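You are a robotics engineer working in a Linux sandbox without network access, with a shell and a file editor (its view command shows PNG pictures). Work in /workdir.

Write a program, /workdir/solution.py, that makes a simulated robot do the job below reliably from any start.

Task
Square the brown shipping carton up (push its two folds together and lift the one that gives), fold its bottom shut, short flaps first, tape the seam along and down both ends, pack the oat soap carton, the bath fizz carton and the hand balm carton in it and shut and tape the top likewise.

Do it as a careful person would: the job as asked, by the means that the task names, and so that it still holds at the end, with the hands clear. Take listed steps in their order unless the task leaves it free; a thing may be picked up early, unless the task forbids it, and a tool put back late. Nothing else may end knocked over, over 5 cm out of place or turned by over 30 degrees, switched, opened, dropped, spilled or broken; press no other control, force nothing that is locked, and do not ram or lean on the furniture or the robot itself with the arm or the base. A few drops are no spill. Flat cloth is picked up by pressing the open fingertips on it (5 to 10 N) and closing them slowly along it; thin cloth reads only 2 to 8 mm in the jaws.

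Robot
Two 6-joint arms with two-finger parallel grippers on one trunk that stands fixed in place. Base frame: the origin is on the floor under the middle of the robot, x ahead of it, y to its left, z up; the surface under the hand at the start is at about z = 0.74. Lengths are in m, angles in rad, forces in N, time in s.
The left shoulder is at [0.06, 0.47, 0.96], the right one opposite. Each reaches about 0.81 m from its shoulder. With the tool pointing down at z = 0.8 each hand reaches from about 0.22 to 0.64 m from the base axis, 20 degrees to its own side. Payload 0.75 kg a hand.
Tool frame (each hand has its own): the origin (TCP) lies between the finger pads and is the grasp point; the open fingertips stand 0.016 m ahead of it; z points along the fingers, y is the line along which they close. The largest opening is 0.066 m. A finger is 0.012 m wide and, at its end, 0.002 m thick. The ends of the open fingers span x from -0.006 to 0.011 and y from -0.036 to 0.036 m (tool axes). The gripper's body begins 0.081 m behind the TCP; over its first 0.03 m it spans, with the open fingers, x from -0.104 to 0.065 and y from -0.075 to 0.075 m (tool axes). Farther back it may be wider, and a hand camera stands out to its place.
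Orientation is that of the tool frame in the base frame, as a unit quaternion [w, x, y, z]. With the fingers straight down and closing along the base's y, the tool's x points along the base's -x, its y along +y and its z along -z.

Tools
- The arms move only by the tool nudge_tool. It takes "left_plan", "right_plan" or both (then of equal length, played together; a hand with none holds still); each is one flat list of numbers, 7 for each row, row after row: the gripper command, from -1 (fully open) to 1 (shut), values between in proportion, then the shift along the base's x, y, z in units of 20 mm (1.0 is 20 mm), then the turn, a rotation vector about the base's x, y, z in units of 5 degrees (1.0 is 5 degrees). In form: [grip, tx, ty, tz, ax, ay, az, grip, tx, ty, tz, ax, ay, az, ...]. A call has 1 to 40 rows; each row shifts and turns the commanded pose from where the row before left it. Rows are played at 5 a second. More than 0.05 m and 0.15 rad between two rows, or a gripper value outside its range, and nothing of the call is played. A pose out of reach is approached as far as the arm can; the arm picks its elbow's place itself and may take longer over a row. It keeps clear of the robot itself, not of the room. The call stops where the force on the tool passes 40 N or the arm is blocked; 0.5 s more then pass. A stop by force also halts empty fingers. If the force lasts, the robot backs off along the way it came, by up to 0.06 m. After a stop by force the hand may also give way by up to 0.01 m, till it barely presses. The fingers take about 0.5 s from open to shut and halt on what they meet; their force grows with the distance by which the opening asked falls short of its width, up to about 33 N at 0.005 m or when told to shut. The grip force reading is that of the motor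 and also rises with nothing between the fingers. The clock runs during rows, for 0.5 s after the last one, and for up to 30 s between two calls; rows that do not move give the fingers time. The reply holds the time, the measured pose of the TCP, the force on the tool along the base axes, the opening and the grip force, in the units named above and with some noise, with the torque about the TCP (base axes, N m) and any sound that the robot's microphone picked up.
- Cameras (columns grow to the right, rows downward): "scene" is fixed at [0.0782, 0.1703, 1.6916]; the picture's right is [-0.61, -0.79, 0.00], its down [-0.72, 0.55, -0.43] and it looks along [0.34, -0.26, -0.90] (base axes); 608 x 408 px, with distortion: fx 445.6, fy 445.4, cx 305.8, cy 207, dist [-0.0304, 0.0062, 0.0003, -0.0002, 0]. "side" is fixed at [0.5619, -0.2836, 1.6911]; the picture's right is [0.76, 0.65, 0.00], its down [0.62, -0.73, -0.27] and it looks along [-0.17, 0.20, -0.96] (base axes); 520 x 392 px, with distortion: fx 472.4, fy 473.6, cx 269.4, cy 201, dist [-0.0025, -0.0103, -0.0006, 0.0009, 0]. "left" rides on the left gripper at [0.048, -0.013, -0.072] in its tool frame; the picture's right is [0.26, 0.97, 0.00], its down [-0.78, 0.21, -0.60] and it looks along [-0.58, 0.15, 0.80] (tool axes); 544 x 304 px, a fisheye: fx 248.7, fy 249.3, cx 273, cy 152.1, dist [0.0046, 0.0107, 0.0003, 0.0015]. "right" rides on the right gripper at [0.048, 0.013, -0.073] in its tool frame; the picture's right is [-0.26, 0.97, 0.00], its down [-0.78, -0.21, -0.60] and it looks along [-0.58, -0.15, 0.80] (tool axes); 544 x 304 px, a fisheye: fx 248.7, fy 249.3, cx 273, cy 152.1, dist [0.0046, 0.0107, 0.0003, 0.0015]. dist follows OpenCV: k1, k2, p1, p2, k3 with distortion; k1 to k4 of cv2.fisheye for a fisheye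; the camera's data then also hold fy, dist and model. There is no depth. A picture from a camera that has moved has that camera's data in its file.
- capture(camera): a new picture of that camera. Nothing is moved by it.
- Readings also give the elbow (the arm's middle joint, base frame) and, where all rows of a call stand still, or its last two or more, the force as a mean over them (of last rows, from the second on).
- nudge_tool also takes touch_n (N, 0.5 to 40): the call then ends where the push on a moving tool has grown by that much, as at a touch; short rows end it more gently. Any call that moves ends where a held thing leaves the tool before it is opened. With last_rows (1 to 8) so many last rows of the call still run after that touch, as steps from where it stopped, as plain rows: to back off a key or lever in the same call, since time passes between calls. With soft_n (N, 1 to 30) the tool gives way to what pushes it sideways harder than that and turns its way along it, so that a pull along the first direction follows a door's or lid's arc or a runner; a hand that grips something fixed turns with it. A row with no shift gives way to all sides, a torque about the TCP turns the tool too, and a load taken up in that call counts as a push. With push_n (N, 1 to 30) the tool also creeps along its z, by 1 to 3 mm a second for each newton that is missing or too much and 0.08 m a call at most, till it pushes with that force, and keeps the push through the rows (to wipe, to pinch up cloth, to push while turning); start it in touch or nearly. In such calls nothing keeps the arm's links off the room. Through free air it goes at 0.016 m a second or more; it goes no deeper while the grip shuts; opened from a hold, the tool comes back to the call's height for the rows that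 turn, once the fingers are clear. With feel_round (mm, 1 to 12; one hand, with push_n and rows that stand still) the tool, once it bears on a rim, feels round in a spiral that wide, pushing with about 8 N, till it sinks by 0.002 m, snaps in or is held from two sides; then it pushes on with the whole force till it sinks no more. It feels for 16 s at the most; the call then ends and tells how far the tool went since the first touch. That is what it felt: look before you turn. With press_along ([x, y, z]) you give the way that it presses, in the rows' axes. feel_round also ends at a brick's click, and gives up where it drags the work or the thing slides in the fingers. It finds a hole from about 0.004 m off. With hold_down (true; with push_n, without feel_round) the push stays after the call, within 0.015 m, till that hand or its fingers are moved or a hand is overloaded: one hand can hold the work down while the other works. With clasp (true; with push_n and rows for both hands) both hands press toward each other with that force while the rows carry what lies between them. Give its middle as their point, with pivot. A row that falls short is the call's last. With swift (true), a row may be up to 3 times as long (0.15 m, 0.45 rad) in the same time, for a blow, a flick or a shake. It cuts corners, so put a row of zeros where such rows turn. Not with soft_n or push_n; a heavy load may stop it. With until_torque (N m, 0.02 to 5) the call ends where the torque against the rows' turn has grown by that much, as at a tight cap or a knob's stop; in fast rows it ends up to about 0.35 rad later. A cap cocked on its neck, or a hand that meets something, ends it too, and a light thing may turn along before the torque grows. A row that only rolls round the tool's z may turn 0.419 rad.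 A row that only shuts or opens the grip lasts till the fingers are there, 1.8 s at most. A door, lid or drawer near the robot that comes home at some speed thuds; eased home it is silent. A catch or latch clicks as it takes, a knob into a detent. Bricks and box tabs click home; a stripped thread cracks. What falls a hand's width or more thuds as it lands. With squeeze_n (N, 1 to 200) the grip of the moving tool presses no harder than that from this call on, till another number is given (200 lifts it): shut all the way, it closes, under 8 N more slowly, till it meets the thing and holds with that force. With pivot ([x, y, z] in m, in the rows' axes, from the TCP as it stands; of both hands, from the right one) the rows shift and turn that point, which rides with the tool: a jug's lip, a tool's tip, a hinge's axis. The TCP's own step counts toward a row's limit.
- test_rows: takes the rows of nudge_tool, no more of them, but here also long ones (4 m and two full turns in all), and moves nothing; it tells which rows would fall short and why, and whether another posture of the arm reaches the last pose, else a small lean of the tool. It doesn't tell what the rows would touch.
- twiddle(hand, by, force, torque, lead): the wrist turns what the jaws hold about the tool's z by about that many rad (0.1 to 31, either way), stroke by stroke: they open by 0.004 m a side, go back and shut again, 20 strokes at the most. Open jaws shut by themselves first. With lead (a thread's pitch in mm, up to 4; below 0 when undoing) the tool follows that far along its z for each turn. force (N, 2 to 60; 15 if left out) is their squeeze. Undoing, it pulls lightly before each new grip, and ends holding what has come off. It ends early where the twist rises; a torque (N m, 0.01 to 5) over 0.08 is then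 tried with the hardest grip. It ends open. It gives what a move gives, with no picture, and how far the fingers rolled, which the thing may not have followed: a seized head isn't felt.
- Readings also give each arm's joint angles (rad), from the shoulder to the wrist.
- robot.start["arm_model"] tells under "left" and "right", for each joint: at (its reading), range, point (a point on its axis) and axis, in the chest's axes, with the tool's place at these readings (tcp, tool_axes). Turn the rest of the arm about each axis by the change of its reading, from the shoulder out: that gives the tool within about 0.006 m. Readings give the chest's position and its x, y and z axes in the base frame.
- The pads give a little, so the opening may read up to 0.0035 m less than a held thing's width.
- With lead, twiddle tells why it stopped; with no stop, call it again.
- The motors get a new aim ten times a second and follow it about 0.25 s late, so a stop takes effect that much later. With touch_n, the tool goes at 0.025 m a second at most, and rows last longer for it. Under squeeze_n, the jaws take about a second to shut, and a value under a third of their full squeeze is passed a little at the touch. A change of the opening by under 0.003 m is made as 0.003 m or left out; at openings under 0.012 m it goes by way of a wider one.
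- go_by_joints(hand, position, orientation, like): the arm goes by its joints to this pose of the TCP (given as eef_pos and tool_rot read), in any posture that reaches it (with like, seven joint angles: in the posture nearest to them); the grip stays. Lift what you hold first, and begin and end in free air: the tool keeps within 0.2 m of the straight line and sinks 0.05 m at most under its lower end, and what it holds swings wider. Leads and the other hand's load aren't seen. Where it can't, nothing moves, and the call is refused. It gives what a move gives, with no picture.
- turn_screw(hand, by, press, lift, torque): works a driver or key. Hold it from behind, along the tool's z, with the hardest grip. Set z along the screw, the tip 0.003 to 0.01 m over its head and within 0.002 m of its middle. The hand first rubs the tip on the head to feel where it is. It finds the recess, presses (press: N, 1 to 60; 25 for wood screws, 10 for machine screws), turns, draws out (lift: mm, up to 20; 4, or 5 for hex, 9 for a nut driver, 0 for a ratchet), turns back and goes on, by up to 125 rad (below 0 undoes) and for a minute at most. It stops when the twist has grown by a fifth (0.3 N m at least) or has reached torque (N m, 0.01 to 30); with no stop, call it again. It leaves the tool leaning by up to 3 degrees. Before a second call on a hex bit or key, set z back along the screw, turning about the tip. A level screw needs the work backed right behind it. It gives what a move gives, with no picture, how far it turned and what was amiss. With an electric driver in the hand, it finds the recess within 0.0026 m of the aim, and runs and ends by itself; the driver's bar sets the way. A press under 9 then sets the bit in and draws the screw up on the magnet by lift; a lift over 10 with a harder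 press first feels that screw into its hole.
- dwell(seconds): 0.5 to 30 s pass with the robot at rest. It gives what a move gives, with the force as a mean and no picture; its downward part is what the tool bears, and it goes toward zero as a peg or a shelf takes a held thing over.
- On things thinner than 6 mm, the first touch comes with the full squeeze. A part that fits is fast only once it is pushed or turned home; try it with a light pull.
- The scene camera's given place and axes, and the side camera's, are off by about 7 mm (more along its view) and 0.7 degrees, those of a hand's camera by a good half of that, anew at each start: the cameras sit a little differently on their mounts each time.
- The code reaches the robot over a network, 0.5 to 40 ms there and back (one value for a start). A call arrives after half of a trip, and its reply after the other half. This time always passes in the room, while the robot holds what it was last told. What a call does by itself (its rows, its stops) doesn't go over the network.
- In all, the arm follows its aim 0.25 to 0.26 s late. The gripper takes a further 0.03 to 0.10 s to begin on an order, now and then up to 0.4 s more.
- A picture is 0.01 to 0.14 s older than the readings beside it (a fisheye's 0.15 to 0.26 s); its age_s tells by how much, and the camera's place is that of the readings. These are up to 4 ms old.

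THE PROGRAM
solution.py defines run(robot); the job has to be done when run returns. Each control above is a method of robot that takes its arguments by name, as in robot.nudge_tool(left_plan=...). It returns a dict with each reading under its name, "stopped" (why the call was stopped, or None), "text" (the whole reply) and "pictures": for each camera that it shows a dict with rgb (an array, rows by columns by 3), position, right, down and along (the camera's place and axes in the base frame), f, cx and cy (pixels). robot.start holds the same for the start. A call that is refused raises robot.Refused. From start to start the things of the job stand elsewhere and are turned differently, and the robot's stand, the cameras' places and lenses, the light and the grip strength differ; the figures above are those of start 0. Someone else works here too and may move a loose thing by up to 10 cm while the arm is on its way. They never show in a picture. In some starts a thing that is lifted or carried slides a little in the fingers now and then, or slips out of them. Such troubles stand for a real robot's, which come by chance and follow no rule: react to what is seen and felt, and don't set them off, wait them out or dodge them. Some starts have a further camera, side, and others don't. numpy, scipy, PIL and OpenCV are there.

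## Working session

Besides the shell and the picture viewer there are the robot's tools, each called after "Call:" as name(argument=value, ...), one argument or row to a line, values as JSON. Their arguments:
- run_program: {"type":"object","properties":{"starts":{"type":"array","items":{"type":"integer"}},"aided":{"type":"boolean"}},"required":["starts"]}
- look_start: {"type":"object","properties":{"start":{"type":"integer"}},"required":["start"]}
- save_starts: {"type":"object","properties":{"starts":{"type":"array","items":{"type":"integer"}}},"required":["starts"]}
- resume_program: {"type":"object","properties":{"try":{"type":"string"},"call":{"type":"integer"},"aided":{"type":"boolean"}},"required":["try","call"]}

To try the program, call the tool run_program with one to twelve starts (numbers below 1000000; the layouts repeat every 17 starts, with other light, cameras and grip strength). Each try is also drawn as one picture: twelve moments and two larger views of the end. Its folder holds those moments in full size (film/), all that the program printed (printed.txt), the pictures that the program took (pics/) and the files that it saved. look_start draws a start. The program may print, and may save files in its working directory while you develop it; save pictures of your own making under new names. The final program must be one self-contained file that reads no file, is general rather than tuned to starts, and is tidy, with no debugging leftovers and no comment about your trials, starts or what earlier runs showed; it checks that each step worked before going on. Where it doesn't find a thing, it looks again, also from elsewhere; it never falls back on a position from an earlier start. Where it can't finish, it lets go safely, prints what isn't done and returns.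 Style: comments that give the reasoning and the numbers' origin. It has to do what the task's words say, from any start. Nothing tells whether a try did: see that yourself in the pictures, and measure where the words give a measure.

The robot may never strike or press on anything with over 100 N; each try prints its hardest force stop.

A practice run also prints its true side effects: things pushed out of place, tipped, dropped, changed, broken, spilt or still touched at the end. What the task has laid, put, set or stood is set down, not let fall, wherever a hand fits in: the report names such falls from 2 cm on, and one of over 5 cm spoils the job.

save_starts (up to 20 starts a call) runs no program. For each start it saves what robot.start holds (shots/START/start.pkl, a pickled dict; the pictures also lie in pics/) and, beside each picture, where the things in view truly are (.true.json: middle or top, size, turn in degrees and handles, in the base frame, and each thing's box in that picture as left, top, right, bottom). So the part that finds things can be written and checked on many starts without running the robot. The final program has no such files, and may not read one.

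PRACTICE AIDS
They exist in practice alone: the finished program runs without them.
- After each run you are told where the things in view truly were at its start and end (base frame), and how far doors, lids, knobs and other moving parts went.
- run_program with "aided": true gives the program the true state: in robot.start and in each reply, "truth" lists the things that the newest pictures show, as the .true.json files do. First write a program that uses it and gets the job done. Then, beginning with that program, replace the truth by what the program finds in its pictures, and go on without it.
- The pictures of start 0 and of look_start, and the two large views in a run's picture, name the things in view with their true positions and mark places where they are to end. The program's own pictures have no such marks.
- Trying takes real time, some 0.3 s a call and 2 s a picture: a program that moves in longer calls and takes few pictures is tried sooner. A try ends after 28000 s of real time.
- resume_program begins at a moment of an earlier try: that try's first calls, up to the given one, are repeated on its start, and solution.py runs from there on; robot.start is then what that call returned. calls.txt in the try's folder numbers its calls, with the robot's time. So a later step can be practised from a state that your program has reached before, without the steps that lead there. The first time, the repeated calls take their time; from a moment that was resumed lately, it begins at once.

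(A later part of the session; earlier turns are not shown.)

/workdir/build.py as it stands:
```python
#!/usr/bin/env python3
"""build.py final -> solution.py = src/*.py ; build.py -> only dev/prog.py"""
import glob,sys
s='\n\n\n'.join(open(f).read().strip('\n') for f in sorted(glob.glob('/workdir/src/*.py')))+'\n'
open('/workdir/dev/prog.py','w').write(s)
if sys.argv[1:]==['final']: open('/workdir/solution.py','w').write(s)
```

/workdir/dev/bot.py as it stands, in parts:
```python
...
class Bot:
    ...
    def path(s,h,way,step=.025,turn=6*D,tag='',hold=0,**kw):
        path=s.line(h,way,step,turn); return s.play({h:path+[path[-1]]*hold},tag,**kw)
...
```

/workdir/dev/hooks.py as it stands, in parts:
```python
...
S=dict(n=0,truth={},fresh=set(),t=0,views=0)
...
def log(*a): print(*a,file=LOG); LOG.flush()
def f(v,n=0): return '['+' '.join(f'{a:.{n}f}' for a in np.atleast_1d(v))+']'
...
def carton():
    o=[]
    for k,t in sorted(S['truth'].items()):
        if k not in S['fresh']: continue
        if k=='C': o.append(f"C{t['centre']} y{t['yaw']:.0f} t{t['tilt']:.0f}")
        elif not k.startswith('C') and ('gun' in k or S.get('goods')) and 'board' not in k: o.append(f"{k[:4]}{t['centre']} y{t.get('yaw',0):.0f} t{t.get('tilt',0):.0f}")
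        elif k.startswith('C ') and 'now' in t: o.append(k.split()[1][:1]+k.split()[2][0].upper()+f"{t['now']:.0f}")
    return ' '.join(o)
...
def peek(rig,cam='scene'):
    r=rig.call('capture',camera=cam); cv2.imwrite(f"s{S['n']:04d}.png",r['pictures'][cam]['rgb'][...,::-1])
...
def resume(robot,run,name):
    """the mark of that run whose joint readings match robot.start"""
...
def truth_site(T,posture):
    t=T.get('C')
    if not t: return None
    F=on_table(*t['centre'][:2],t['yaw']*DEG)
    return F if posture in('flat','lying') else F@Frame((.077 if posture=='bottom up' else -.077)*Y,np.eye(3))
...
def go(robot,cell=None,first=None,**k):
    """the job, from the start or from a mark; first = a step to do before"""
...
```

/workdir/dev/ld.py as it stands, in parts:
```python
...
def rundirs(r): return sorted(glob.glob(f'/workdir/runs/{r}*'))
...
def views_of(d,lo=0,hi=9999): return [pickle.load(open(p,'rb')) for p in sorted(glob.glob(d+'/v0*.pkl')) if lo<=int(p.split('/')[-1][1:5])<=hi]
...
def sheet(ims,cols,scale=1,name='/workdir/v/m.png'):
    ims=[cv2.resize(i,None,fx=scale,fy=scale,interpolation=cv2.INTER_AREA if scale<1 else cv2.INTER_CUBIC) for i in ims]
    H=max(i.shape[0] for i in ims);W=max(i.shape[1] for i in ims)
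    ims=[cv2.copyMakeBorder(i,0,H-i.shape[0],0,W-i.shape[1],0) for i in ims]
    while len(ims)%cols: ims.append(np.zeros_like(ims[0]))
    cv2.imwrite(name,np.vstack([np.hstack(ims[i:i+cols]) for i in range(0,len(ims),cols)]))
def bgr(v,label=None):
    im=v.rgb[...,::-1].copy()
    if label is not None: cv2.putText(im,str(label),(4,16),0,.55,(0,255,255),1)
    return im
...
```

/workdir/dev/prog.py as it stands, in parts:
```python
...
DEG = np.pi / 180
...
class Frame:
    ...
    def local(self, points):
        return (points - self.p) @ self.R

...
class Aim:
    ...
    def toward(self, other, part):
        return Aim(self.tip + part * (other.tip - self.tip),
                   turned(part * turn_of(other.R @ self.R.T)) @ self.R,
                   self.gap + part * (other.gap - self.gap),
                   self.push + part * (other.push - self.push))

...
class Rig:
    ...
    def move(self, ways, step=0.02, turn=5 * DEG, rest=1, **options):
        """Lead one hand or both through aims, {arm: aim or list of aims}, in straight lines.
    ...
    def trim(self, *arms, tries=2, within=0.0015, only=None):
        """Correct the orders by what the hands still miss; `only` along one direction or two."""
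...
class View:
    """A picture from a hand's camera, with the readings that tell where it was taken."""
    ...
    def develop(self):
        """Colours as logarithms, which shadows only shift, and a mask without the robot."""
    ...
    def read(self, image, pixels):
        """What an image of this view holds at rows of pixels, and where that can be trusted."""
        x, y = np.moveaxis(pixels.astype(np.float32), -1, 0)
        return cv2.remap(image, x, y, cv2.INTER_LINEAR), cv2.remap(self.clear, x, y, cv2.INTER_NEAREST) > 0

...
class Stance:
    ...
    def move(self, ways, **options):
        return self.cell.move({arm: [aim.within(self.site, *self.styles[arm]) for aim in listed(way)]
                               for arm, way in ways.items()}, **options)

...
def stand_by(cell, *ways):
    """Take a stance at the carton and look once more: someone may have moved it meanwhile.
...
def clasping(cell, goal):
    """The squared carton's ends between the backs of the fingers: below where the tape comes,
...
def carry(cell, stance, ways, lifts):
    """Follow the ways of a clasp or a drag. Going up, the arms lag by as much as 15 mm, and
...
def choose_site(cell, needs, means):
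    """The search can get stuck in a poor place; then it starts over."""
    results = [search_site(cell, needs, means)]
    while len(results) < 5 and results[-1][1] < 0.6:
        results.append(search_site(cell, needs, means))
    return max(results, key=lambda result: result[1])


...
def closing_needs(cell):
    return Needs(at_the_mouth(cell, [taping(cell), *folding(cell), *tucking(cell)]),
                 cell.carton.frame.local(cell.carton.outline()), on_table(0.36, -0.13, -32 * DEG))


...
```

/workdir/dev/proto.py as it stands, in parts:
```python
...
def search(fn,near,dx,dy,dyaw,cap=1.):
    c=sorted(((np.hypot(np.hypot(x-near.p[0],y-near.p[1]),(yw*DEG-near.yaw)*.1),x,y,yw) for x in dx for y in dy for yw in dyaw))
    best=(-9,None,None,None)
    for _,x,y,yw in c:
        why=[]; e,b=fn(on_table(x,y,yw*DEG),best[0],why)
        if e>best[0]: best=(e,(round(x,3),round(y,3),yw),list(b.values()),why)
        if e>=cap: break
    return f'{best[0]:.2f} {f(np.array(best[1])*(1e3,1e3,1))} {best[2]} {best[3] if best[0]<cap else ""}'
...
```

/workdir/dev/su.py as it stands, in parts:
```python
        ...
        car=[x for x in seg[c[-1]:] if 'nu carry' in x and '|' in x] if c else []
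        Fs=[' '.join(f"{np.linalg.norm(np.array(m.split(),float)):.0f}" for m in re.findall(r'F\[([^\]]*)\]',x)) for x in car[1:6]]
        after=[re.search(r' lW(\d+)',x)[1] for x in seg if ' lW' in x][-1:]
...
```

View /workdir/v/m.png

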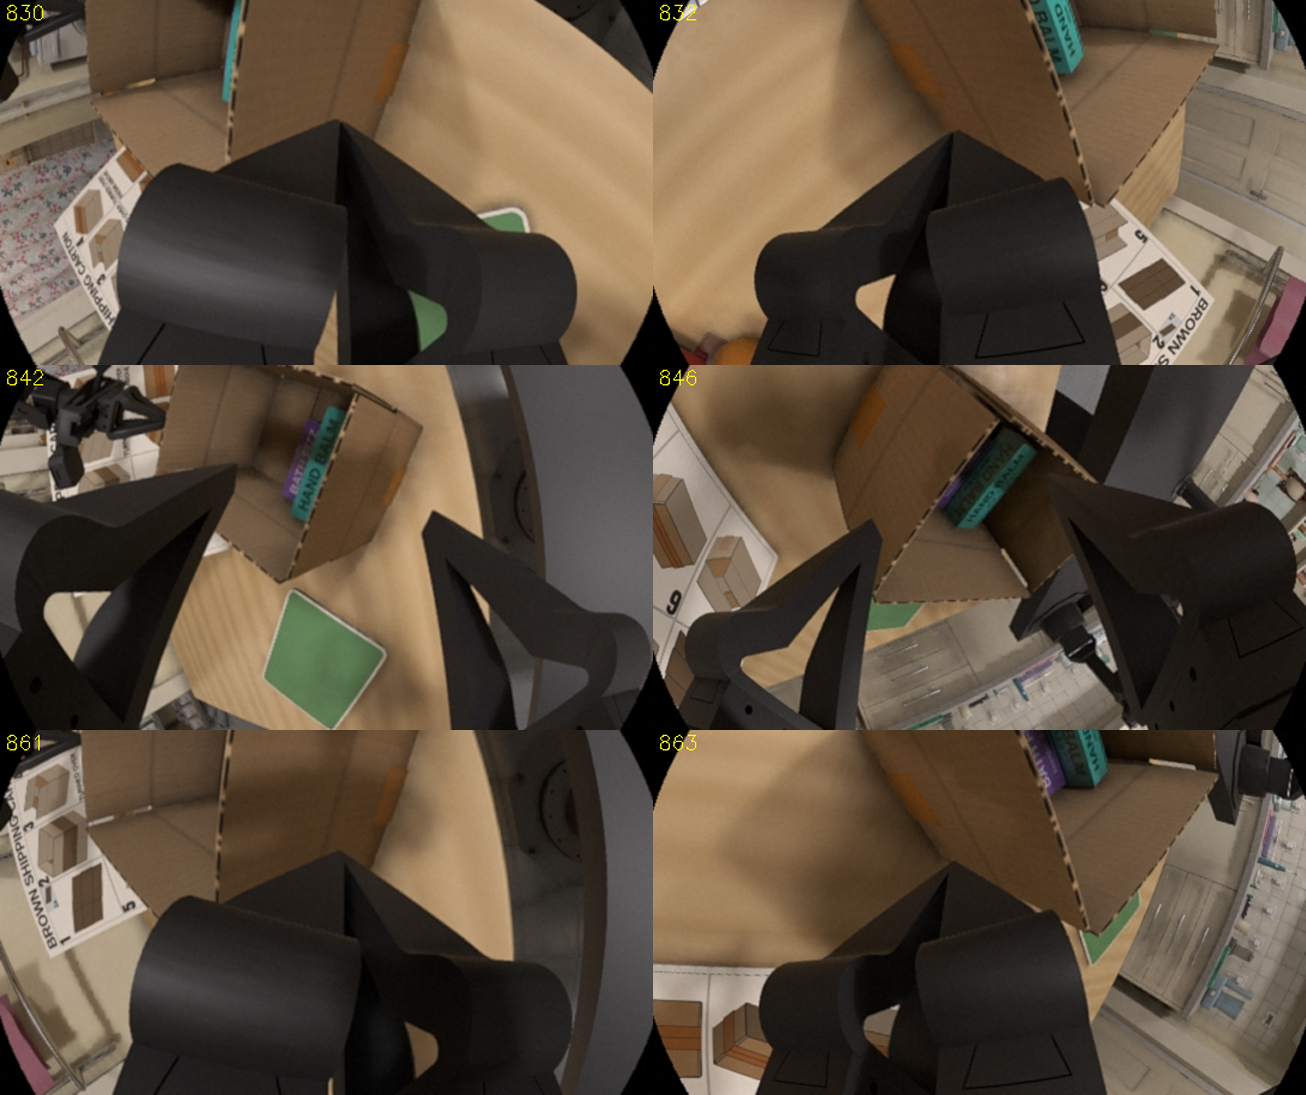

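```bash
cd /workdir; ./build.py; cat > solution.py <<'E'
import sys; sys.path.insert(0,'/workdir/dev')
from hooks import *
def run(robot):
    cell=resume(robot,'069','*')
    def first(cell):
        site,best=choose_site(cell,closing_needs(cell),clasping)
        stance = stand_by(cell, *clasping(cell, site)); log('styles',stance.styles.values())
        carry(cell, stance, clasping(cell, site), [])
        for a in cell.arms: View(cell,a)
        try: peek(cell,'side')
        except Trouble: pass
    go(robot,cell,first=first,stop=lambda what,name,cell: what!='first',patience=0,watch=['carry'])
E
```

```text
(no output)
```

Call:
resume_program(
  try="069_start1",
  call=823,
  aided=true,
)

```text
start 1: the program ran to its end; ended at 1165 s after 29 calls; force stops 0; side effects: none; picture: runs/071_start1/film.png
truly, at the start (base frame, m): brown shipping carton middle [0.395, -0.142, 0.742], turned -52.0 degrees; oat soap carton middle [0.567, 0.205, 0.764], turned 145.0 degrees; brown shipping carton inside top [0.36, -0.17, 0.818], turned -52.0 degrees; bath fizz carton middle [0.507, 0.147, 0.768], turned 145.0 degrees; hand balm carton middle [0.465, 0.078, 0.765], turned 145.0 degrees; brown shipping carton front bottom flap middle [0.325, -0.197, 0.742], turned to 0.0 degrees (shut 90.0, open 0.0); brown shipping carton left wall middle [0.373, -0.115, 0.748], turned to 2.0 degrees (shut 90.0, open 0.0); brown shipping carton left bottom flap middle [0.306, -0.167, 0.748], turned to 0.0 degrees (shut 90.0, open 0.0); brown shipping carton back wall middle [0.487, -0.261, 0.751], turned to 178.0 degrees (shut 90.0, open 0.0); brown shipping carton back bottom flap middle [0.417, -0.315, 0.751], turned to 0.0 degrees (shut 90.0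, open 0.0); brown shipping carton left top flap middle [0.44, -0.062, 0.748], turned to 0.0 degrees (shut 90.0, open 0.0); brown shipping carton front top flap middle [0.465, -0.088, 0.742], turned to 0.0 degrees (shut 90.0, open 0.0); brown shipping carton right wall middle [0.509, -0.288, 0.744], turned to 2.0 degrees (shut 90.0, open 0.0); brown shipping carton right bottom flap middle [0.442, -0.341, 0.744], turned to -0.0 degrees (shut 90.0, open 0.0); brown shipping carton back top flap middle [0.557, -0.206, 0.751], turned to 0.0 degrees (shut 90.0, open 0.0); brown shipping carton right top flap middle [0.576, -0.236, 0.744], turned to -0.0 degrees (shut 90.0, open 0.0)
truly, at the end (base frame, m): brown shipping carton middle [0.394, -0.079, 0.792], turned -40.0 degrees; oat soap carton middle [0.341, -0.103, 0.762], turned -130.0 degrees; bath fizz carton middle [0.375, -0.145, 0.766], turned -130.0 degrees; hand balm carton middle [0.342, -0.133, 0.799], turned -129.0 degrees; brown shipping carton left top flap middle [0.261, -0.067, 0.877], turned to 1.5 degrees (shut 90.0, open 0.0); brown shipping carton right top flap middle [0.432, -0.21, 0.877], turned to -0.0 degrees (shut 90.0, open 0.0); brown shipping carton left wall middle [0.26, -0.067, 0.792], turned to 88.9 degrees (shut 90.0, open 0.0); brown shipping carton front top flap middle [0.394, -0.079, 0.881], turned to -0.1 degrees (shut 90.0, open 0.0); brown shipping carton right wall middle [0.432, -0.21, 0.792], turned to 88.9 degrees (shut 90.0, open 0.0); brown shipping carton back top flap middle [0.298, -0.198, 0.881], turned to 0.7 degrees (shut 90.0, open 0.0); brown shipping carton left bottom flap middle [0.29, -0.091, 0.746], turned to 90.0 degrees (shut 90.0, open 0.0); brown shipping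 carton back wall middle [0.298, -0.198, 0.792], turned to 91.1 degrees (shut 90.0, open 0.0); brown shipping carton right bottom flap middle [0.402, -0.186, 0.746], turned to 90.0 degrees (shut 90.0, open 0.0); brown shipping carton front bottom flap middle [0.37, -0.108, 0.742], turned to 90.3 degrees (shut 90.0, open 0.0); brown shipping carton back bottom flap middle [0.322, -0.169, 0.742], turned to 90.3 degrees (shut 90.0, open 0.0); carton leaflet middle [0.753, -0.279, 0.873], turned -86.0 degrees
truly, parts that move: brown shipping carton front bottom flap turns from 90 (shut) to 0 (open) degrees: 0 at the start, 0 to 90.6 on the way, 90.3 at the end; brown shipping carton left wall turns from 90 (shut) to 0 (open) degrees: 2 at the start, 2 to 135 on the way, 88.9 at the end; brown shipping carton left bottom flap turns from 90 (shut) to 0 (open) degrees: 0 at the start, 0 to 161.4 on the way, 90 at the end; brown shipping carton back wall turns from 90 (shut) to 0 (open) degrees: 178 at the start, 45 to 178 on the way, 91.1 at the end; brown shipping carton back bottom flap turns from 90 (shut) to 0 (open) degrees: 0 at the start, 0 to 90.5 on the way, 90.3 at the end; brown shipping carton left top flap turns from 90 (shut) to 0 (open) degrees: 0 at the start, -0.7 to 1.5 on the way, 1.5 at the end; brown shipping carton front top flap turns from 90 (shut) to 0 (open) degrees: 0 at the start, -0.4 to 3.1 on the way, -0.1 at the end; brown shipping carton right wall turns from 90 (shut) to 0 (open) degrees: 2 at the start, 2 to 135 on the way, 88.9 at the end
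stopped at 852
calls 852 t 1165 wall 1133
```

```bash
cd /workdir; W=175 ./sf 071_start1 823 921; cat runs/071_start1/log.txt | grep styles
```

```text
   confirm upright found 0.69 off [0.9 1.3] -0.2 truth [1 10] 0.0
styles dict_values([(0, 0), (-12, 0)])
#833 nu carry:1450 t1149 l[348 -032 826] e[1 0 1][0 0 0] F[-2 3 0] w0 | r[377 -288 823] e[-2 0 -2][0 0 0] F[1 0 1] w1 
      834 C [-1 -10] 0 t90 lW89 R [128 -2 -22] [0 1 1] L [-129 1 -19] [-3 -1 0]
#835 nu carry:1451 t1150 r[377 -288 822] e[-2 0 -3][0 0 0] F[0 -1 -1] w1 
      836 C [-1 -10] 0 t90 lW89 R [129 -2 -22] [1 0 -1] L [-128 1 -19] [-2 -1 1]
#837 nu carry:1451 t1152 r[381 -288 827] e[2 0 2][0 0 0] F[1 -1 -2] w1 
      838 C [-1 -10] 0 t90 lW89 R [129 2 -18] [1 0 -2] L [-128 1 -19] [-2 -1 1]
#839 nu carry:1452 t1154 l[350 -046 827] e[1 1 2][0 0 -0] F[-3 13 -1] w0 | r[382 -276 828] e[5 -3 3][0 -1 0] F[1 -11 -1] w0 
      840 C [0 -9] 0 t90 lW89 R [117 5 -16] [11 0 -1] L [-114 1 -17] [-13 -2 -1]
#841 nu carry:1455 t1158 l[301 -081 827] e[4 1 2][-1 0 1] F[-8 10 1] w0 | r[490 -217 829] e[5 -5 4][0 -1 0] F[3 -6 -3] w0 
      842 C [-6 22] 46 t90 lW89 R [72 119 -16] [7 2 -3] L [-86 -51 -17] [-11 -6 1]
#843 nu carry:1462 t1159 l[301 -081 827] e[4 1 2][-1 0 1] F[-8 9 2] w0 | r[490 -217 829] e[5 -5 4][0 -1 0] F[3 -7 -1] w0 
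      844 C [-6 22] 46 t90 lW89 R [72 119 -16] [8 2 -1] L [-86 -51 -17] [-10 -6 2]
#845 nu carry:1463 t1162 l[264 -058 900] e[-1 1 -5][0 0 0] F[1 -4 -1] w0 | r[521 -236 904] e[3 -2 -1][0 0 0] F[-2 0 -1] w1 
      846 C [-24 -15] 43 t90 lW89 R [95 147 60] [0 -2 -1] L [-113 -86 55] [4 1 -1]
#851 ca peek:47 t1165   C[394, -079, 792] y-40 t90 bB90 bT1 bW91 fB90 fT-0 lB90 lT2 lW89 rB90 rT-0 rW89
#852 ca peek:47 t1165   C[394, -079, 792] y-40 t90 bB90 bT1 bW91 fB90 fT-0 lB90 lT2 lW89 rB90 rT-0 rW89
STEP closing its top close wall 1133s
styles dict_values([(0, 0), (-12, 0)])
```

```bash
cd /workdir/dev; cat > a.py <<'E'
from ld import *
d='/workdir/runs/071_start1'
V=views_of(d,845,865)
for v in V: v.develop()
ims=[cv2.resize(cv2.imread(f'{d}/s{n:04d}.png')[60:300,120:440],None,fx=2,fy=2,interpolation=cv2.INTER_CUBIC) for n in (840,844,846)]
ims+=[cv2.resize(cv2.imread(f'{d}/s0851.png')[60:300,100:420],None,fx=2,fy=2,interpolation=cv2.INTER_CUBIC)]
sheet(ims+[cv2.resize(bgr(v,v.n),None,fx=1.17,fy=1.17) for v in V],2,1)
E
python3 a.py; ls /workdir/runs/071_start1/*.png
```

```text
/workdir/runs/071_start1/film.png
/workdir/runs/071_start1/s0834.png
/workdir/runs/071_start1/s0836.png
/workdir/runs/071_start1/s0838.png
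/workdir/runs/071_start1/s0840.png
/workdir/runs/071_start1/s0842.png
/workdir/runs/071_start1/s0844.png
/workdir/runs/071_start1/s0846.png
/workdir/runs/071_start1/s0851.png
/workdir/runs/071_start1/s0852.png
```

View /workdir/v/m.png

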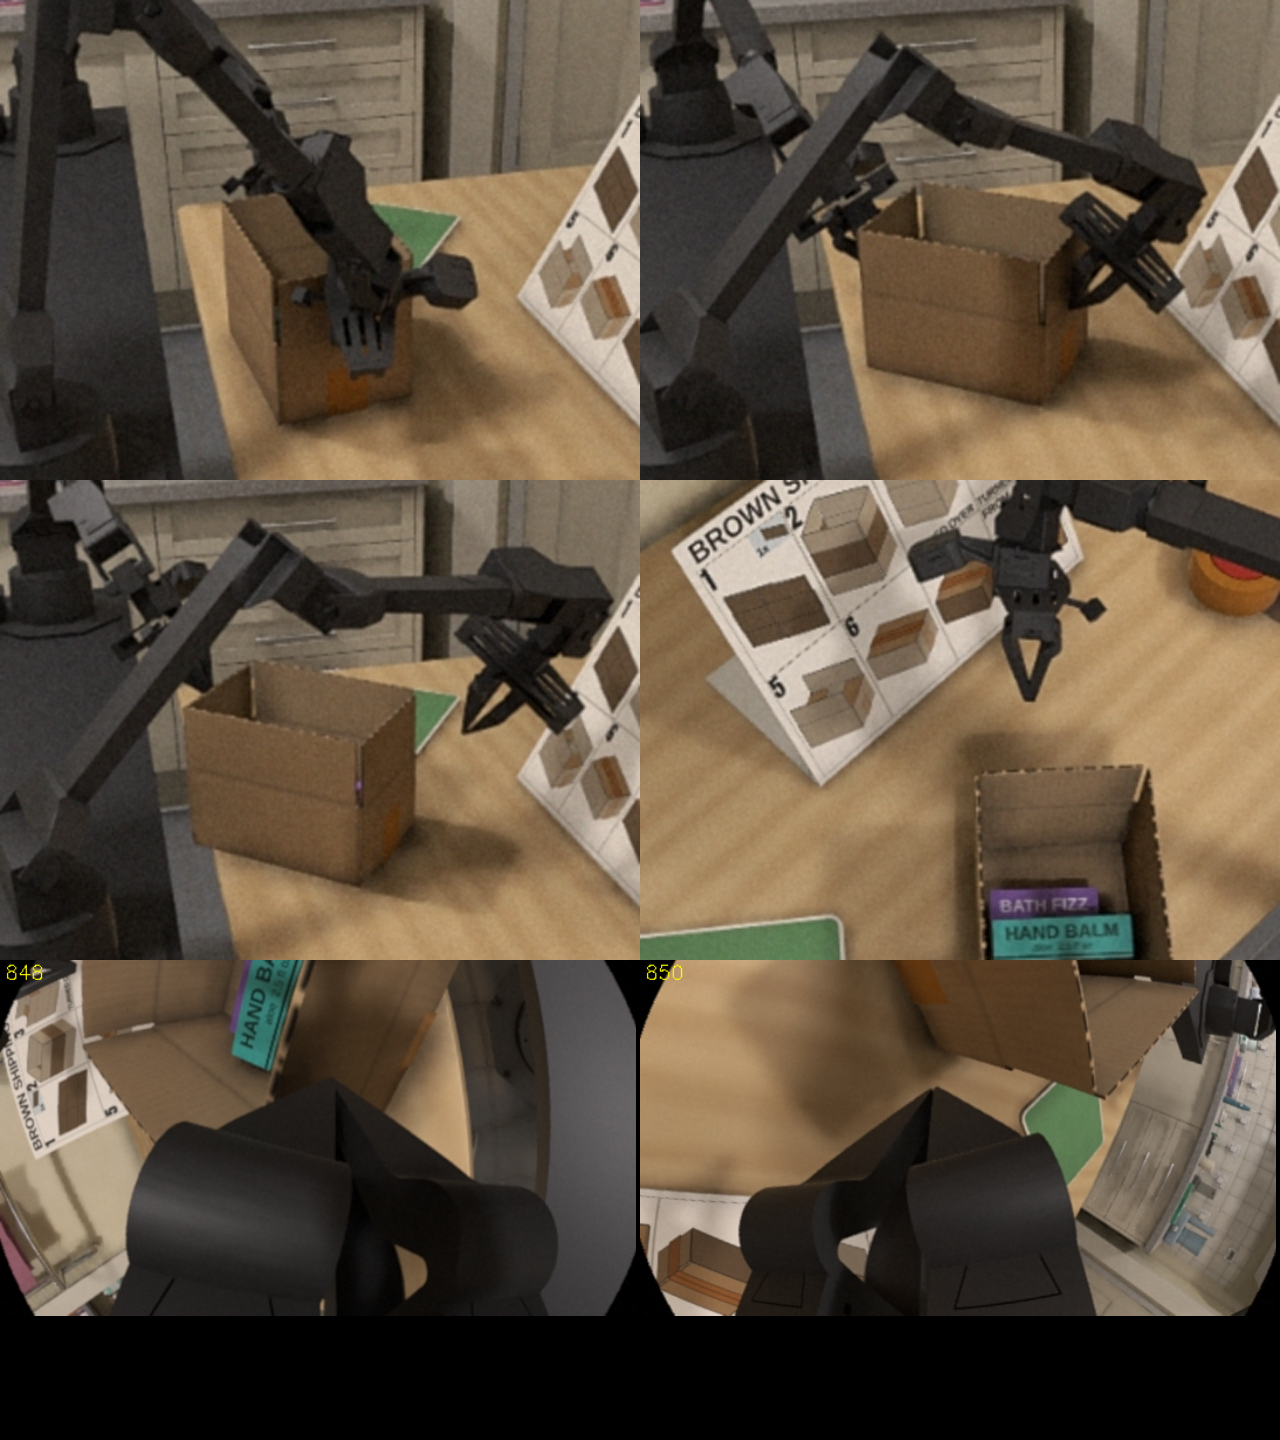

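```bash
cd /workdir/dev; cat > sh.py <<'E'
"""sh.py runs: shifts: posture, forces while held, error on leaving, where the carton was found"""
from ld import *
for r in sys.argv[1:]:
  for d in rundirs(r):
    L=open(d+'/log.txt').read().split('\n'); s=d.split('/')[-1].replace('_start','/'); o=[]
    for k,l in enumerate(L):
        if 'nu carry' in l and 'nu carry' not in L[k+1] and '|' in l:
            j=k
            while 'nu carry' in L[j-1]: j-=1
            both=[x for x in L[j:k+1] if '|' in x]
            fd=next((x for x in L[k:] if x.startswith('   find')),'')
            m=re.search(r'find (.*?) n.* off (\[.*?\]) (\S+) (?:truth (\[.*?\]))?',fd)
            cf=next(x for x in L[j::-1] if 'confirm' in x).split(' found')[0][11:]
            if not m or cf!=m[1]: continue
            V=lambda x,key:[np.array(m.split(),float) for m in re.findall(key+r'\[([^\]]*)\]',x)]
            F=lambda x:'/'.join(f'{np.linalg.norm(v):.0f}' for v in V(x,'F'))
            dist=lambda x:np.linalg.norm(np.subtract(*V(x,' [lr]')))*1e3
            off=np.array(m[2][1:-1].split(),float)
            print(s,l.split()[0],cf[:7],'F',F(both[-3]),F(both[-2]),f'd{dist(both[-2]):.0f}','leave',F(l),'off',m[2],m[3],'<<<' if np.abs(off).max()>12 else '')
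E
python3 sh.py 067 069 | grep -v "flat"
```

```text
067/10 #172 bottom  F 10/6 8/7 d228 leave 2/5 off [0 -1] 0.3 
067/10 #363 bottom  F 9/6 10/7 d229 leave 3/1 off [1 -0] 0.6 
067/10 #631 upright F 10/6 10/7 d229 leave 3/2 off [3 3] -1.7 
067/11 #402 lying F 12/9 4/5 d230 leave 6/1 off [-7 1] 0.2 
067/11 #428 lying F 11/7 10/7 d231 leave 4/2 off [2 -1] 0.4 
067/11 #483 bottom  F 10/6 6/7 d229 leave 1/5 off [1 1] 0.7 
067/11 #675 bottom  F 11/7 11/6 d229 leave 6/2 off [-0 4] 0.2 
067/11 #760 on its  F 3/5 4/5 d227 leave 6/2 off [-1 -2] 1.1 
067/11 #841 on its  F 12/7 12/8 d227 leave 6/1 off [1 3] 0.3 
067/12 #187 bottom  F 9/5 4/7 d229 leave 2/4 off [3 -0] 0.9 
067/12 #385 bottom  F 13/8 12/8 d228 leave 6/1 off [-17 -2] 2.2 <<<
067/12 #408 bottom  F 13/8 12/8 d229 leave 5/2 off [0 1] 0.6 
067/12 #471 upright F 12/8 11/8 d227 leave 5/2 off [-1 0] -0.8 
067/12 #688 upright F 9/6 8/6 d228 leave 2/2 off [0 2] -0.9 
067/14 #222 lying F 2/6 7/7 d231 leave 4/1 off [1 -2] 1.1 
067/14 #275 bottom  F 10/5 6/7 d229 leave 3/5 off [-0 -2] 1.1 
067/14 #470 bottom  F 11/8 13/7 d229 leave 5/2 off [-2 -3] 1.2 
067/14 #526 upright F 14/8 14/9 d232 leave 4/2 off [1 -1] -1.0 
067/14 #746 upright F 11/6 9/7 d230 leave 5/2 off [2 2] -1.2 
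067/16 #137 lying F 10/7 9/7 d228 leave 3/2 off [-18 0] 0.2 <<<
067/16 #162 lying F 8/7 8/5 d228 leave 4/1 off [-1 1] 0.5 
067/16 #287 bottom  F 11/5 9/7 d230 leave 1/5 off [-1 -1] 1.7 
067/3 #155 lying F 6/4 7/6 d229 leave 2/2 off [-19 -1] -0.4 <<<
067/3 #180 lying F 7/7 10/8 d229 leave 3/2 off [-1 -0] -1.0 
067/3 #303 bottom  F 10/7 7/6 d231 leave 2/4 off [-1 -5] 1.7 
067/3 #661 bottom  F 9/7 10/8 d230 leave 3/1 off [-17 -2] 1.6 <<<
067/3 #684 bottom  F 12/10 12/9 d230 leave 3/2 off [-16 -35] -18.5 <<<
067/3 #708 bottom  F 5/10 6/8 d231 leave 2/1 off [-19 -30] -19.8 <<<
067/3 #732 bottom  F 7/9 7/9 d231 leave 2/2 off [-18 -35] -19.0 <<<
067/3 #755 bottom  F 7/9 6/8 d231 leave 3/1 off [-20 -33] -18.5 <<<
067/3 #814 bottom  F 5/9 7/8 d230 leave 2/2 off [-23 -33] -18.2 <<<
067/3 #838 bottom  F 5/6 7/8 d230 leave 1/2 off [1 2] -0.2 
067/3 #899 upright F 10/6 10/7 d230 leave 3/2 off [-3 1] -1.3 
067/3 #1130 upright F 9/5 9/6 d229 leave 3/1 off [-1 -2] -1.9 
067/3 #1155 upright F 10/7 10/5 d231 leave 3/2 off [-27 25] 11.4 <<<
067/3 #1180 upright F 8/10 8/9 d237 leave 3/2 off [-20 3] -1.9 <<<
067/3 #1206 upright F 11/6 11/7 d232 leave 2/5 off [-0 -1] 1.4 
067/4 #172 bottom  F 10/6 8/6 d230 leave 2/6 off [-0 1] 0.1 
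067/4 #560 bottom  F 4/10 8/9 d231 leave 3/2 off [-1 -57] 1.0 <<<
067/4 #587 bottom  F 5/7 9/8 d229 leave 2/1 off [1 56] 0.4 <<<
067/4 #615 bottom  F 9/11 7/7 d229 leave 3/2 off [1 -0] 0.6 
067/4 #794 bottom  F 11/7 10/7 d230 leave 5/2 off [-1 2] -0.2 
067/4 #880 upright F 11/7 12/7 d229 leave 5/2 off [-1 2] -0.2 
067/4 #975 upright F 12/7 12/7 d229 leave 4/2 off [-1 4] -0.2 
067/4 #1069 upright F 12/9 13/9 d230 leave 5/2 off [-3 2] -0.6 
067/4 #1153 upright F 10/7 8/7 d230 leave 3/3 off [-2 -1] -0.0 
067/5 #183 bottom  F 9/7 7/9 d228 leave 3/5 off [2 2] -0.6 
067/5 #423 bottom  F 5/5 5/6 d228 leave 3/3 off [-1 1] 0.1 
067/5 #600 bottom  F 10/8 9/7 d228 leave 4/2 off [-2 -57] 1.0 <<<
067/5 #623 bottom  F 9/7 9/7 d228 leave 4/1 off [2 55] 1.0 <<<
067/5 #645 bottom  F 4/6 4/6 d229 leave 3/2 off [-2 -49] 1.0 <<<
067/5 #668 bottom  F 10/8 10/7 d229 leave 4/2 off [3 56] 0.2 <<<
067/5 #692 bottom  F 4/7 4/7 d228 leave 2/2 off [-1 5] 0.2 
067/5 #786 on its  F 1/6 1/6 d223 leave 4/2 off [-1 -3] -0.4 
067/5 #899 upright F 13/8 11/8 d229 leave 5/2 off [-1 -1] -0.1 
067/5 #987 upright F 8/6 8/6 d228 leave 5/2 off [-1 -1] -0.8 
067/6 #150 bottom  F 10/6 6/7 d229 leave 2/5 off [-0 -1] 0.9 
067/6 #330 bottom  F 15/10 13/10 d229 leave 5/1 off [-12 -6] 0.7 
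067/6 #352 bottom  F 14/7 14/7 d229 leave 4/2 off [2 4] -0.6 
067/6 #603 on its  F 8/7 8/8 d225 leave 5/2 off [-2 -1] -0.7 
067/7 #167 bottom  F 9/5 7/7 d230 leave 1/5 off [-1 -2] 1.7 
067/7 #352 bottom  F 11/9 12/8 d230 leave 4/1 off [-14 -13] -2.6 <<<
067/7 #381 bottom  F 13/9 12/10 d230 leave 3/2 off [1 4] 1.4 
067/7 #440 upright F 11/8 11/8 d230 leave 4/2 off [1 1] -1.6 
067/7 #657 upright F 8/6 9/7 d229 leave 4/2 off [2 -0] -0.6 
067/9 #136 lying F 3/7 8/9 d229 leave 3/2 off [-1 -1] 2.9 
067/9 #201 bottom  F 8/6 6/6 d229 leave 1/6 off [0 -2] 0.3 
067/9 #635 bottom  F 12/8 12/9 d230 leave 6/1 off [-0 1] -1.5 
067/9 #693 upright F 11/8 12/7 d230 leave 5/1 off [1 -1] -1.4 
069/1 #146 lying F 9/7 11/9 d225 leave 4/2 off [-17 -2] 0.4 <<<
069/1 #171 lying F 8/9 11/9 d228 leave 4/2 off [1 0] 0.1 
069/1 #254 lying F 13/8 8/8 d228 leave 2/2 off [15 2] -0.2 <<<
069/1 #336 bottom  F 11/7 8/9 d231 leave 3/2 off [1 -4] 1.8 
069/1 #525 bottom  F 12/8 12/9 d229 leave 3/2 off [-19 -1] 0.4 <<<
069/1 #553 bottom  F 12/12 14/12 d229 leave 3/2 off [-1 1] -0.3 
069/1 #590 upright F 12/9 12/8 d229 leave 3/2 off [0 1] -1.2 
069/1 #838 upright F 11/8 10/7 d231 leave 21/20 off [47 -14] -3.2 <<<
069/1 #868 upright F 4/7 4/7 d231 leave 4/3 off [2 -2] -1.1 
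069/1 #957 upright F 6/11 8/12 d234 leave 2/2 off [3 3] -3.2 
069/1 #978 upright F 14/8 12/9 d232 leave 3/0 off [-43 3] 1.7 <<<
069/1 #1004 upright F 12/8 13/9 d232 leave 3/1 off [-40 -16] -7.2 <<<
069/1 #1025 upright F 13/7 11/6 d232 leave 3/1 off [-2 -2] 1.2 
069/1 #1234 upright F 8/12 10/12 d231 leave 4/1 off [2 -1] -0.8 
069/1 #1323 upright F 14/11 13/11 d232 leave 3/2 off [2 -1] -0.5 
069/11 #254 lying F 11/7 9/7 d226 leave 4/1 off [-17 -3] 1.8 <<<
069/11 #279 lying F 4/7 13/8 d228 leave 5/2 off [2 5] -1.4 
069/11 #319 lying F 5/8 10/9 d228 leave 5/2 off [0 1] -0.5 
069/11 #373 lying F 5/8 7/7 d230 leave 4/2 off [-9 2] 0.3 
069/11 #396 lying F 12/6 11/7 d227 leave 5/2 off [-10 3] -0.6 
069/11 #422 lying F 13/6 10/8 d228 leave 4/2 off [2 0] -0.5 
069/11 #463 lying F 5/6 11/8 d227 leave 5/2 off [-1 3] -0.8 
069/11 #518 lying F 12/8 7/7 d228 leave 5/1 off [-10 3] 1.0 
069/11 #570 bottom  F 11/7 7/9 d229 leave 0/4 off [1 0] 0.6 
069/11 #753 bottom  F 14/8 13/9 d230 leave 5/2 off [1 3] -0.4 
069/11 #781 bottom  F 12/13 17/12 d228 leave 4/2 off [-0 5] -0.7 
069/11 #867 upright F 5/7 5/8 d232 leave 5/2 off [2 3] -1.0 
069/11 #1078 upright F 7/7 8/7 d229 leave 2/6 off [-18 -18] -9.2 <<<
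069/11 #1103 upright F 13/8 13/8 d231 leave 4/1 off [4 -1] -0.5 
069/12 #184 bottom  F 10/5 7/8 d231 leave 2/3 off [1 -2] 0.7 
069/12 #381 bottom  F 13/11 14/10 d232 leave 4/2 off [-14 15] 7.5 <<<
069/12 #405 bottom  F 15/9 14/8 d230 leave 5/2 off [9 -63] -1.1 <<<
069/12 #435 bottom  F 13/9 14/10 d229 leave 5/1 off [1 3] 0.5 
069/12 #462 bottom  F 8/11 16/15 d228 leave 3/2 off [2 5] -0.2 
069/12 #709 upright F 11/7 12/8 d233 leave 4/2 off [2 -1] -1.0 
069/15 #167 lying F 4/7 6/7 d227 leave 3/2 off [2 0] 0.5 
069/15 #224 bottom  F 11/7 7/8 d229 leave 1/4 off [1 -0] -0.1 
069/15 #568 bottom  F 9/9 10/9 d229 leave 4/2 off [1 2] -0.1 
069/15 #596 bottom  F 13/14 13/10 d227 leave 3/2 off [0 4] 0.3 
069/15 #675 upright F 11/9 10/9 d229 leave 4/2 off [0 2] -0.8 
069/15 #922 upright F 10/6 11/6 d229 leave 4/2 off [-0 3] -0.8 
069/15 #945 upright F 11/8 12/9 d229 leave 5/1 off [1 1] -0.3 
069/16 #140 lying F 10/7 13/7 d226 leave 3/2 off [-20 1] -0.8 <<<
069/16 #166 lying F 10/7 11/7 d228 leave 6/2 off [-0 -0] -0.2 
069/16 #255 lying F 11/8 10/10 d228 leave 4/1 off [8 4] 0.4 
069/16 #350 bottom  F 11/6 7/8 d230 leave 2/3 off [1 -3] 1.7 
069/16 #534 bottom  F 12/9 12/10 d230 leave 4/2 off [-18 -4] -1.4 <<<
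069/16 #557 bottom  F 13/8 12/8 d230 leave 3/2 off [-2 4] 0.9 
069/16 #585 bottom  F 14/14 15/14 d229 leave 2/2 off [-0 5] -1.6 
069/16 #624 upright F 12/9 12/8 d231 leave 3/2 off [-23 -37] -19.7 <<<
069/16 #648 upright F 11/8 10/9 d230 leave 1/2 off [-0 1] -0.6 
069/16 #869 upright F 12/8 13/7 d232 leave 2/2 off [-21 -11] -6.0 <<<
069/16 #891 upright F 12/9 12/9 d233 leave 3/2 off [-20 4] 2.3 <<<
069/16 #922 upright F 12/8 13/9 d234 leave 1/2 off [-20 -8] -5.7 <<<
069/16 #945 upright F 9/10 8/9 d234 leave 5/2 off [-21 -9] -3.4 <<<
069/16 #969 upright F 8/7 8/8 d232 leave 4/2 off [-30 -13] -3.4 <<<
069/16 #1061 upright F 11/7 11/7 d231 leave 2/2 off [-31 1] 3.1 <<<
069/16 #1089 upright F 12/7 11/9 d231 leave 2/2 off [-24 1] 2.7 <<<
069/16 #1113 upright F 12/7 11/8 d231 leave 3/2 off [-0 -1] 0.7 
069/5 #165 bottom  F 9/6 7/8 d229 leave 1/4 off [1 -1] 0.5 
069/5 #362 bottom  F 14/9 14/10 d229 leave 4/1 off [2 2] -0.4 
069/5 #388 bottom  F 12/13 15/14 d228 leave 3/3 off [-1 4] -0.8 
069/5 #425 upright F 15/8 13/9 d229 leave 6/2 off [-0 0] -1.9 
069/5 #521 upright F 2/7 2/6 d229 leave 5/1 off [-2 2] -1.7 
069/5 #544 upright F 9/8 9/8 d229 leave 5/2 off [-2 2] -1.8 
069/5 #567 upright F 4/9 5/9 d229 leave 4/2 off [1 3] -2.8 
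069/5 #590 upright F 5/8 5/8 d229 leave 5/2 off [-1 2] -2.7 
069/5 #613 upright F 13/9 12/9 d229 leave 5/2 off [-4 2] -2.2 
069/5 #710 upright F 5/9 3/8 d230 leave 4/2 off [1 1] -1.2 
069/5 #802 upright F 5/8 5/7 d230 leave 3/6 off [1 -0] -1.6 
069/6 #152 bottom  F 11/7 7/9 d231 leave 2/5 off [1 -2] 0.1 
069/6 #342 bottom  F 14/9 13/9 d230 leave 6/2 off [-19 8] 4.0 <<<
069/6 #365 bottom  F 14/9 15/10 d230 leave 5/2 off [-1 2] 0.6 
069/6 #394 bottom  F 13/14 16/11 d228 leave 4/1 off [0 7] -2.4 
069/6 #559 upright F 10/9 10/9 d231 leave 5/3 off [-18 -6] -2.7 <<<
069/6 #583 upright F 14/9 14/9 d231 leave 5/2 off [-15 -12] -6.8 <<<
069/6 #607 upright F 12/6 12/7 d232 leave 5/2 off [-2 3] -0.2 
069/6 #705 upright F 10/7 10/8 d230 leave 4/4 off [3 -0] 0.1 
069/9 #139 lying F 5/7 11/10 d228 leave 3/2 off [-16 -0] 0.5 <<<
069/9 #164 lying F 11/9 5/6 d228 leave 3/2 off [1 -4] -0.3 
069/9 #202 lying F 13/8 9/8 d227 leave 3/1 off [2 -3] 0.8 
069/9 #290 lying F 9/6 9/7 d229 leave 4/2 off [-4 -1] -0.7 
069/9 #377 lying F 11/10 12/9 d228 leave 2/2 off [-5 -3] 1.2 
069/9 #496 lying F 13/7 10/8 d228 leave 2/2 off [10 -3] 0.8 
069/9 #548 lying F 4/8 9/11 d230 leave 4/2 off [-5 -2] 0.5 
069/9 #604 bottom  F 9/7 9/10 d228 leave 2/5 off [1 -2] -0.8 
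069/9 #785 bottom  F 12/10 12/9 d229 leave 4/2 off [-15 3] 0.4 <<<
069/9 #810 bottom  F 12/9 12/9 d229 leave 2/2 off [1 3] -0.1 
069/9 #840 bottom  F 12/11 19/15 d228 leave 3/2 off [2 4] -0.4 
069/9 #876 upright F 13/9 13/8 d232 leave 5/2 off [-12 -19] -10.5 <<<
069/9 #899 upright F 13/8 12/8 d232 leave 4/2 off [-15 -18] -8.5 <<<
069/9 #923 upright F 8/5 8/6 d232 leave 3/1 off [-13 -20] -8.7 <<<
069/9 #946 upright F 10/6 9/6 d233 leave 2/2 off [16 -12] -8.3 <<<
```

```bash
cd /workdir; cat > solution.py <<'E'
import sys; sys.path.insert(0,'/workdir/dev')
from hooks import *
def run(robot):
    cell=resume(robot,'069','*')
    def first(cell):
        site,best=choose_site(cell,closing_needs(cell),clasping)
        stance = stand_by(cell, *clasping(cell, site)); ways=clasping(cell,site); L=cell.left
        def follow(first, last, **options): stance.move({way.arm: way.aims[first:last] for way in ways}, **options)
        def show(tag):
            v=View(cell,L); T=truth_site(S['truth'],'upright'); log('SHOW',tag,v.n,'L',f(T.local(L.tip)*1e3,1),f(L.force@T.R),'R',f(T.local(cell.right.tip)*1e3,1),f(cell.right.force@T.R),f"{T.yaw/DEG:.0f}",[x for x in carton().split() if x[:2] in('lT','rT','fT')])
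        follow(1,2,rest=2); cell.trim(*cell.arms); show('near')
        follow(2,4,step=.005); show('push')
        follow(4,-4,step=.008,turn=4*DEG,rest=2); show('moved')
        follow(-4,-3,step=.006,rest=2); follow(-3,-2,step=.012,rest=1); show('touch')
        for part in .33,.66,1: stance.move({w.arm:w.aims[-3].toward(w.aims[-2],part) for w in ways},step=.012); show(f'out{part}')
        for part in .2,.5,1: stance.move({w.arm:w.aims[-2].toward(w.aims[-1],part) for w in ways},step=.012); show(f'up{part}')
    go(robot,cell,first=first,stop=lambda what,name,cell: what!='first',patience=0)
E
```

```text
(no output)
```

Call:
resume_program(
  try="069_start1",
  call=823,
  aided=true,
)

```text
start 1: the program ran to its end; ended at 1180 s after 43 calls; force stops 0; side effects: none; picture: runs/072_start1/film.png
truly, at the start (base frame, m): brown shipping carton middle [0.395, -0.142, 0.742], turned -52.0 degrees; oat soap carton middle [0.567, 0.205, 0.764], turned 145.0 degrees; brown shipping carton inside top [0.36, -0.17, 0.818], turned -52.0 degrees; bath fizz carton middle [0.507, 0.147, 0.768], turned 145.0 degrees; hand balm carton middle [0.465, 0.078, 0.765], turned 145.0 degrees; brown shipping carton front bottom flap middle [0.325, -0.197, 0.742], turned to 0.0 degrees (shut 90.0, open 0.0); brown shipping carton left wall middle [0.373, -0.115, 0.748], turned to 2.0 degrees (shut 90.0, open 0.0); brown shipping carton left bottom flap middle [0.306, -0.167, 0.748], turned to 0.0 degrees (shut 90.0, open 0.0); brown shipping carton back wall middle [0.487, -0.261, 0.751], turned to 178.0 degrees (shut 90.0, open 0.0); brown shipping carton back bottom flap middle [0.417, -0.315, 0.751], turned to 0.0 degrees (shut 90.0, open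 0.0); brown shipping carton left top flap middle [0.44, -0.062, 0.748], turned to 0.0 degrees (shut 90.0, open 0.0); brown shipping carton front top flap middle [0.465, -0.088, 0.742], turned to 0.0 degrees (shut 90.0, open 0.0); brown shipping carton right wall middle [0.509, -0.288, 0.744], turned to 2.0 degrees (shut 90.0, open 0.0); brown shipping carton right bottom flap middle [0.442, -0.341, 0.744], turned to -0.0 degrees (shut 90.0, open 0.0); brown shipping carton back top flap middle [0.557, -0.206, 0.751], turned to 0.0 degrees (shut 90.0, open 0.0); brown shipping carton right top flap middle [0.576, -0.236, 0.744], turned to -0.0 degrees (shut 90.0, open 0.0)
truly, at the end (base frame, m): brown shipping carton middle [0.394, -0.082, 0.792], turned -41.0 degrees; oat soap carton middle [0.341, -0.106, 0.762], turned -131.0 degrees; brown shipping carton inside top [0.344, -0.14, 0.748], turned -41.0 degrees; bath fizz carton middle [0.375, -0.148, 0.766], turned -131.0 degrees; hand balm carton middle [0.341, -0.136, 0.799], turned -130.0 degrees; brown shipping carton left top flap middle [0.26, -0.068, 0.877], turned to 0.6 degrees (shut 90.0, open 0.0); brown shipping carton right top flap middle [0.429, -0.214, 0.877], turned to -0.0 degrees (shut 90.0, open 0.0); brown shipping carton left wall middle [0.26, -0.068, 0.792], turned to 88.9 degrees (shut 90.0, open 0.0); brown shipping carton front top flap middle [0.394, -0.082, 0.881], turned to -0.1 degrees (shut 90.0, open 0.0); brown shipping carton right wall middle [0.429, -0.214, 0.792], turned to 88.9 degrees (shut 90.0, open 0.0); brown shipping carton back top flap middle [0.296, -0.2, 0.881], turned to 0.7 degrees (shut 90.0, open 0.0); brown shipping carton left bottom flap middle [0.289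, -0.092, 0.746], turned to 89.9 degrees (shut 90.0, open 0.0); brown shipping carton back wall middle [0.296, -0.2, 0.792], turned to 91.1 degrees (shut 90.0, open 0.0); brown shipping carton right bottom flap middle [0.4, -0.189, 0.746], turned to 89.9 degrees (shut 90.0, open 0.0); brown shipping carton back bottom flap middle [0.32, -0.171, 0.742], turned to 90.2 degrees (shut 90.0, open 0.0); carton leaflet middle [0.753, -0.279, 0.873], turned -86.0 degrees
truly, parts that move: brown shipping carton front bottom flap turns from 90 (shut) to 0 (open) degrees: 0 at the start, 0 to 90.3 on the way, 90.3 at the end; brown shipping carton left wall turns from 90 (shut) to 0 (open) degrees: 2 at the start, 2 to 88.9 on the way, 88.9 at the end; brown shipping carton left bottom flap turns from 90 (shut) to 0 (open) degrees: 0 at the start, 0 to 90 on the way, 89.9 at the end; brown shipping carton back wall turns from 90 (shut) to 0 (open) degrees: 178 at the start, 91.1 to 178 on the way, 91.1 at the end; brown shipping carton back bottom flap turns from 90 (shut) to 0 (open) degrees: 0 at the start, 0 to 90.3 on the way, 90.2 at the end; brown shipping carton left top flap turns from 90 (shut) to 0 (open) degrees: 0 at the start, -0.7 to 0.6 on the way, 0.6 at the end; brown shipping carton front top flap turns from 90 (shut) to 0 (open) degrees: 0 at the start, -0.1 to 0 on the way, -0.1 at the end; brown shipping carton right wall turns from 90 (shut) to 0 (open) degrees: 2 at the start, 2 to 88.9 on the way, 88.9 at the end
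stopped at 866
calls 866 t 1180 wall 72
```

```bash
cd /workdir; grep SHOW runs/072_start1/log.txt
```

```text
SHOW near 837 L [-127.2 10.7 85.7] [-2 -1 1] R [128.9 9.9 84.3] [-0 -1 -0] -83 ['fT-0', 'lT-1', 'rT-0']
SHOW push 840 L [-114.6 10.6 86.5] [-11 0 -2] R [117.3 11.8 86.0] [11 -2 -2] -83 ['fT-0', 'lT-1', 'rT-0']
SHOW moved 843 L [-107.6 7.1 86.4] [-11 3 1] R [124.5 10.5 88.0] [7 -4 -2] -37 ['fT-0', 'lT-1', 'rT-0']
SHOW touch 847 L [-108.2 6.9 86.3] [-1 1 6] R [125.5 11.3 87.8] [-1 -2 -0] -37 ['fT-0', 'lT-1', 'rT-0']
SHOW out0.33 850 L [-107.7 7.0 87.1] [5 -2 1] R [128.4 17.5 89.2] [-2 -3 0] -38 ['fT-0', 'lT-1', 'rT-0']
SHOW out0.66 853 L [-106.8 6.8 86.9] [6 -1 2] R [137.0 21.4 89.8] [-3 -3 -0] -39 ['fT-0', 'lT-1', 'rT-0']
SHOW out1 856 L [-108.0 6.6 87.0] [5 -2 2] R [145.0 30.5 89.5] [-2 -3 0] -41 ['fT-0', 'lT-1', 'rT-0']
SHOW up0.2 859 L [-106.9 6.2 90.5] [4 -1 -5] R [164.0 39.4 102.3] [0 -0 -1] -42 ['fT-0', 'lT-1', 'rT-0']
SHOW up0.5 862 L [-103.0 6.1 112.4] [4 -1 -5] R [182.4 44.8 124.2] [-0 -0 -1] -43 ['fT-0', 'lT-1', 'rT-0']
SHOW up1 865 L [-113.4 10.2 159.5] [3 -2 -1] R [196.4 44.5 165.4] [-1 -2 -2] -41 ['fT-0', 'lT1', 'rT-0']
```

```bash
cd /workdir/dev; cat > a.py <<'E'
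from ld import *
d='/workdir/runs/072_start1'
V=views_of(d,836,866)
ims=[]
for v in V:
    if v.n in (837,840,847,856,862,865):
        v.develop(); im=cv2.resize(bgr(v)[20:180,180:400],None,fx=2.4,fy=2.4,interpolation=cv2.INTER_CUBIC); im=(255*(im/255.)**.6).astype(np.uint8); cv2.putText(im,str(v.n),(4,16),0,.55,(0,255,255),1); ims.append(im)
sheet(ims,3,1)
E
python3 a.py
```

```text
(no output)
```

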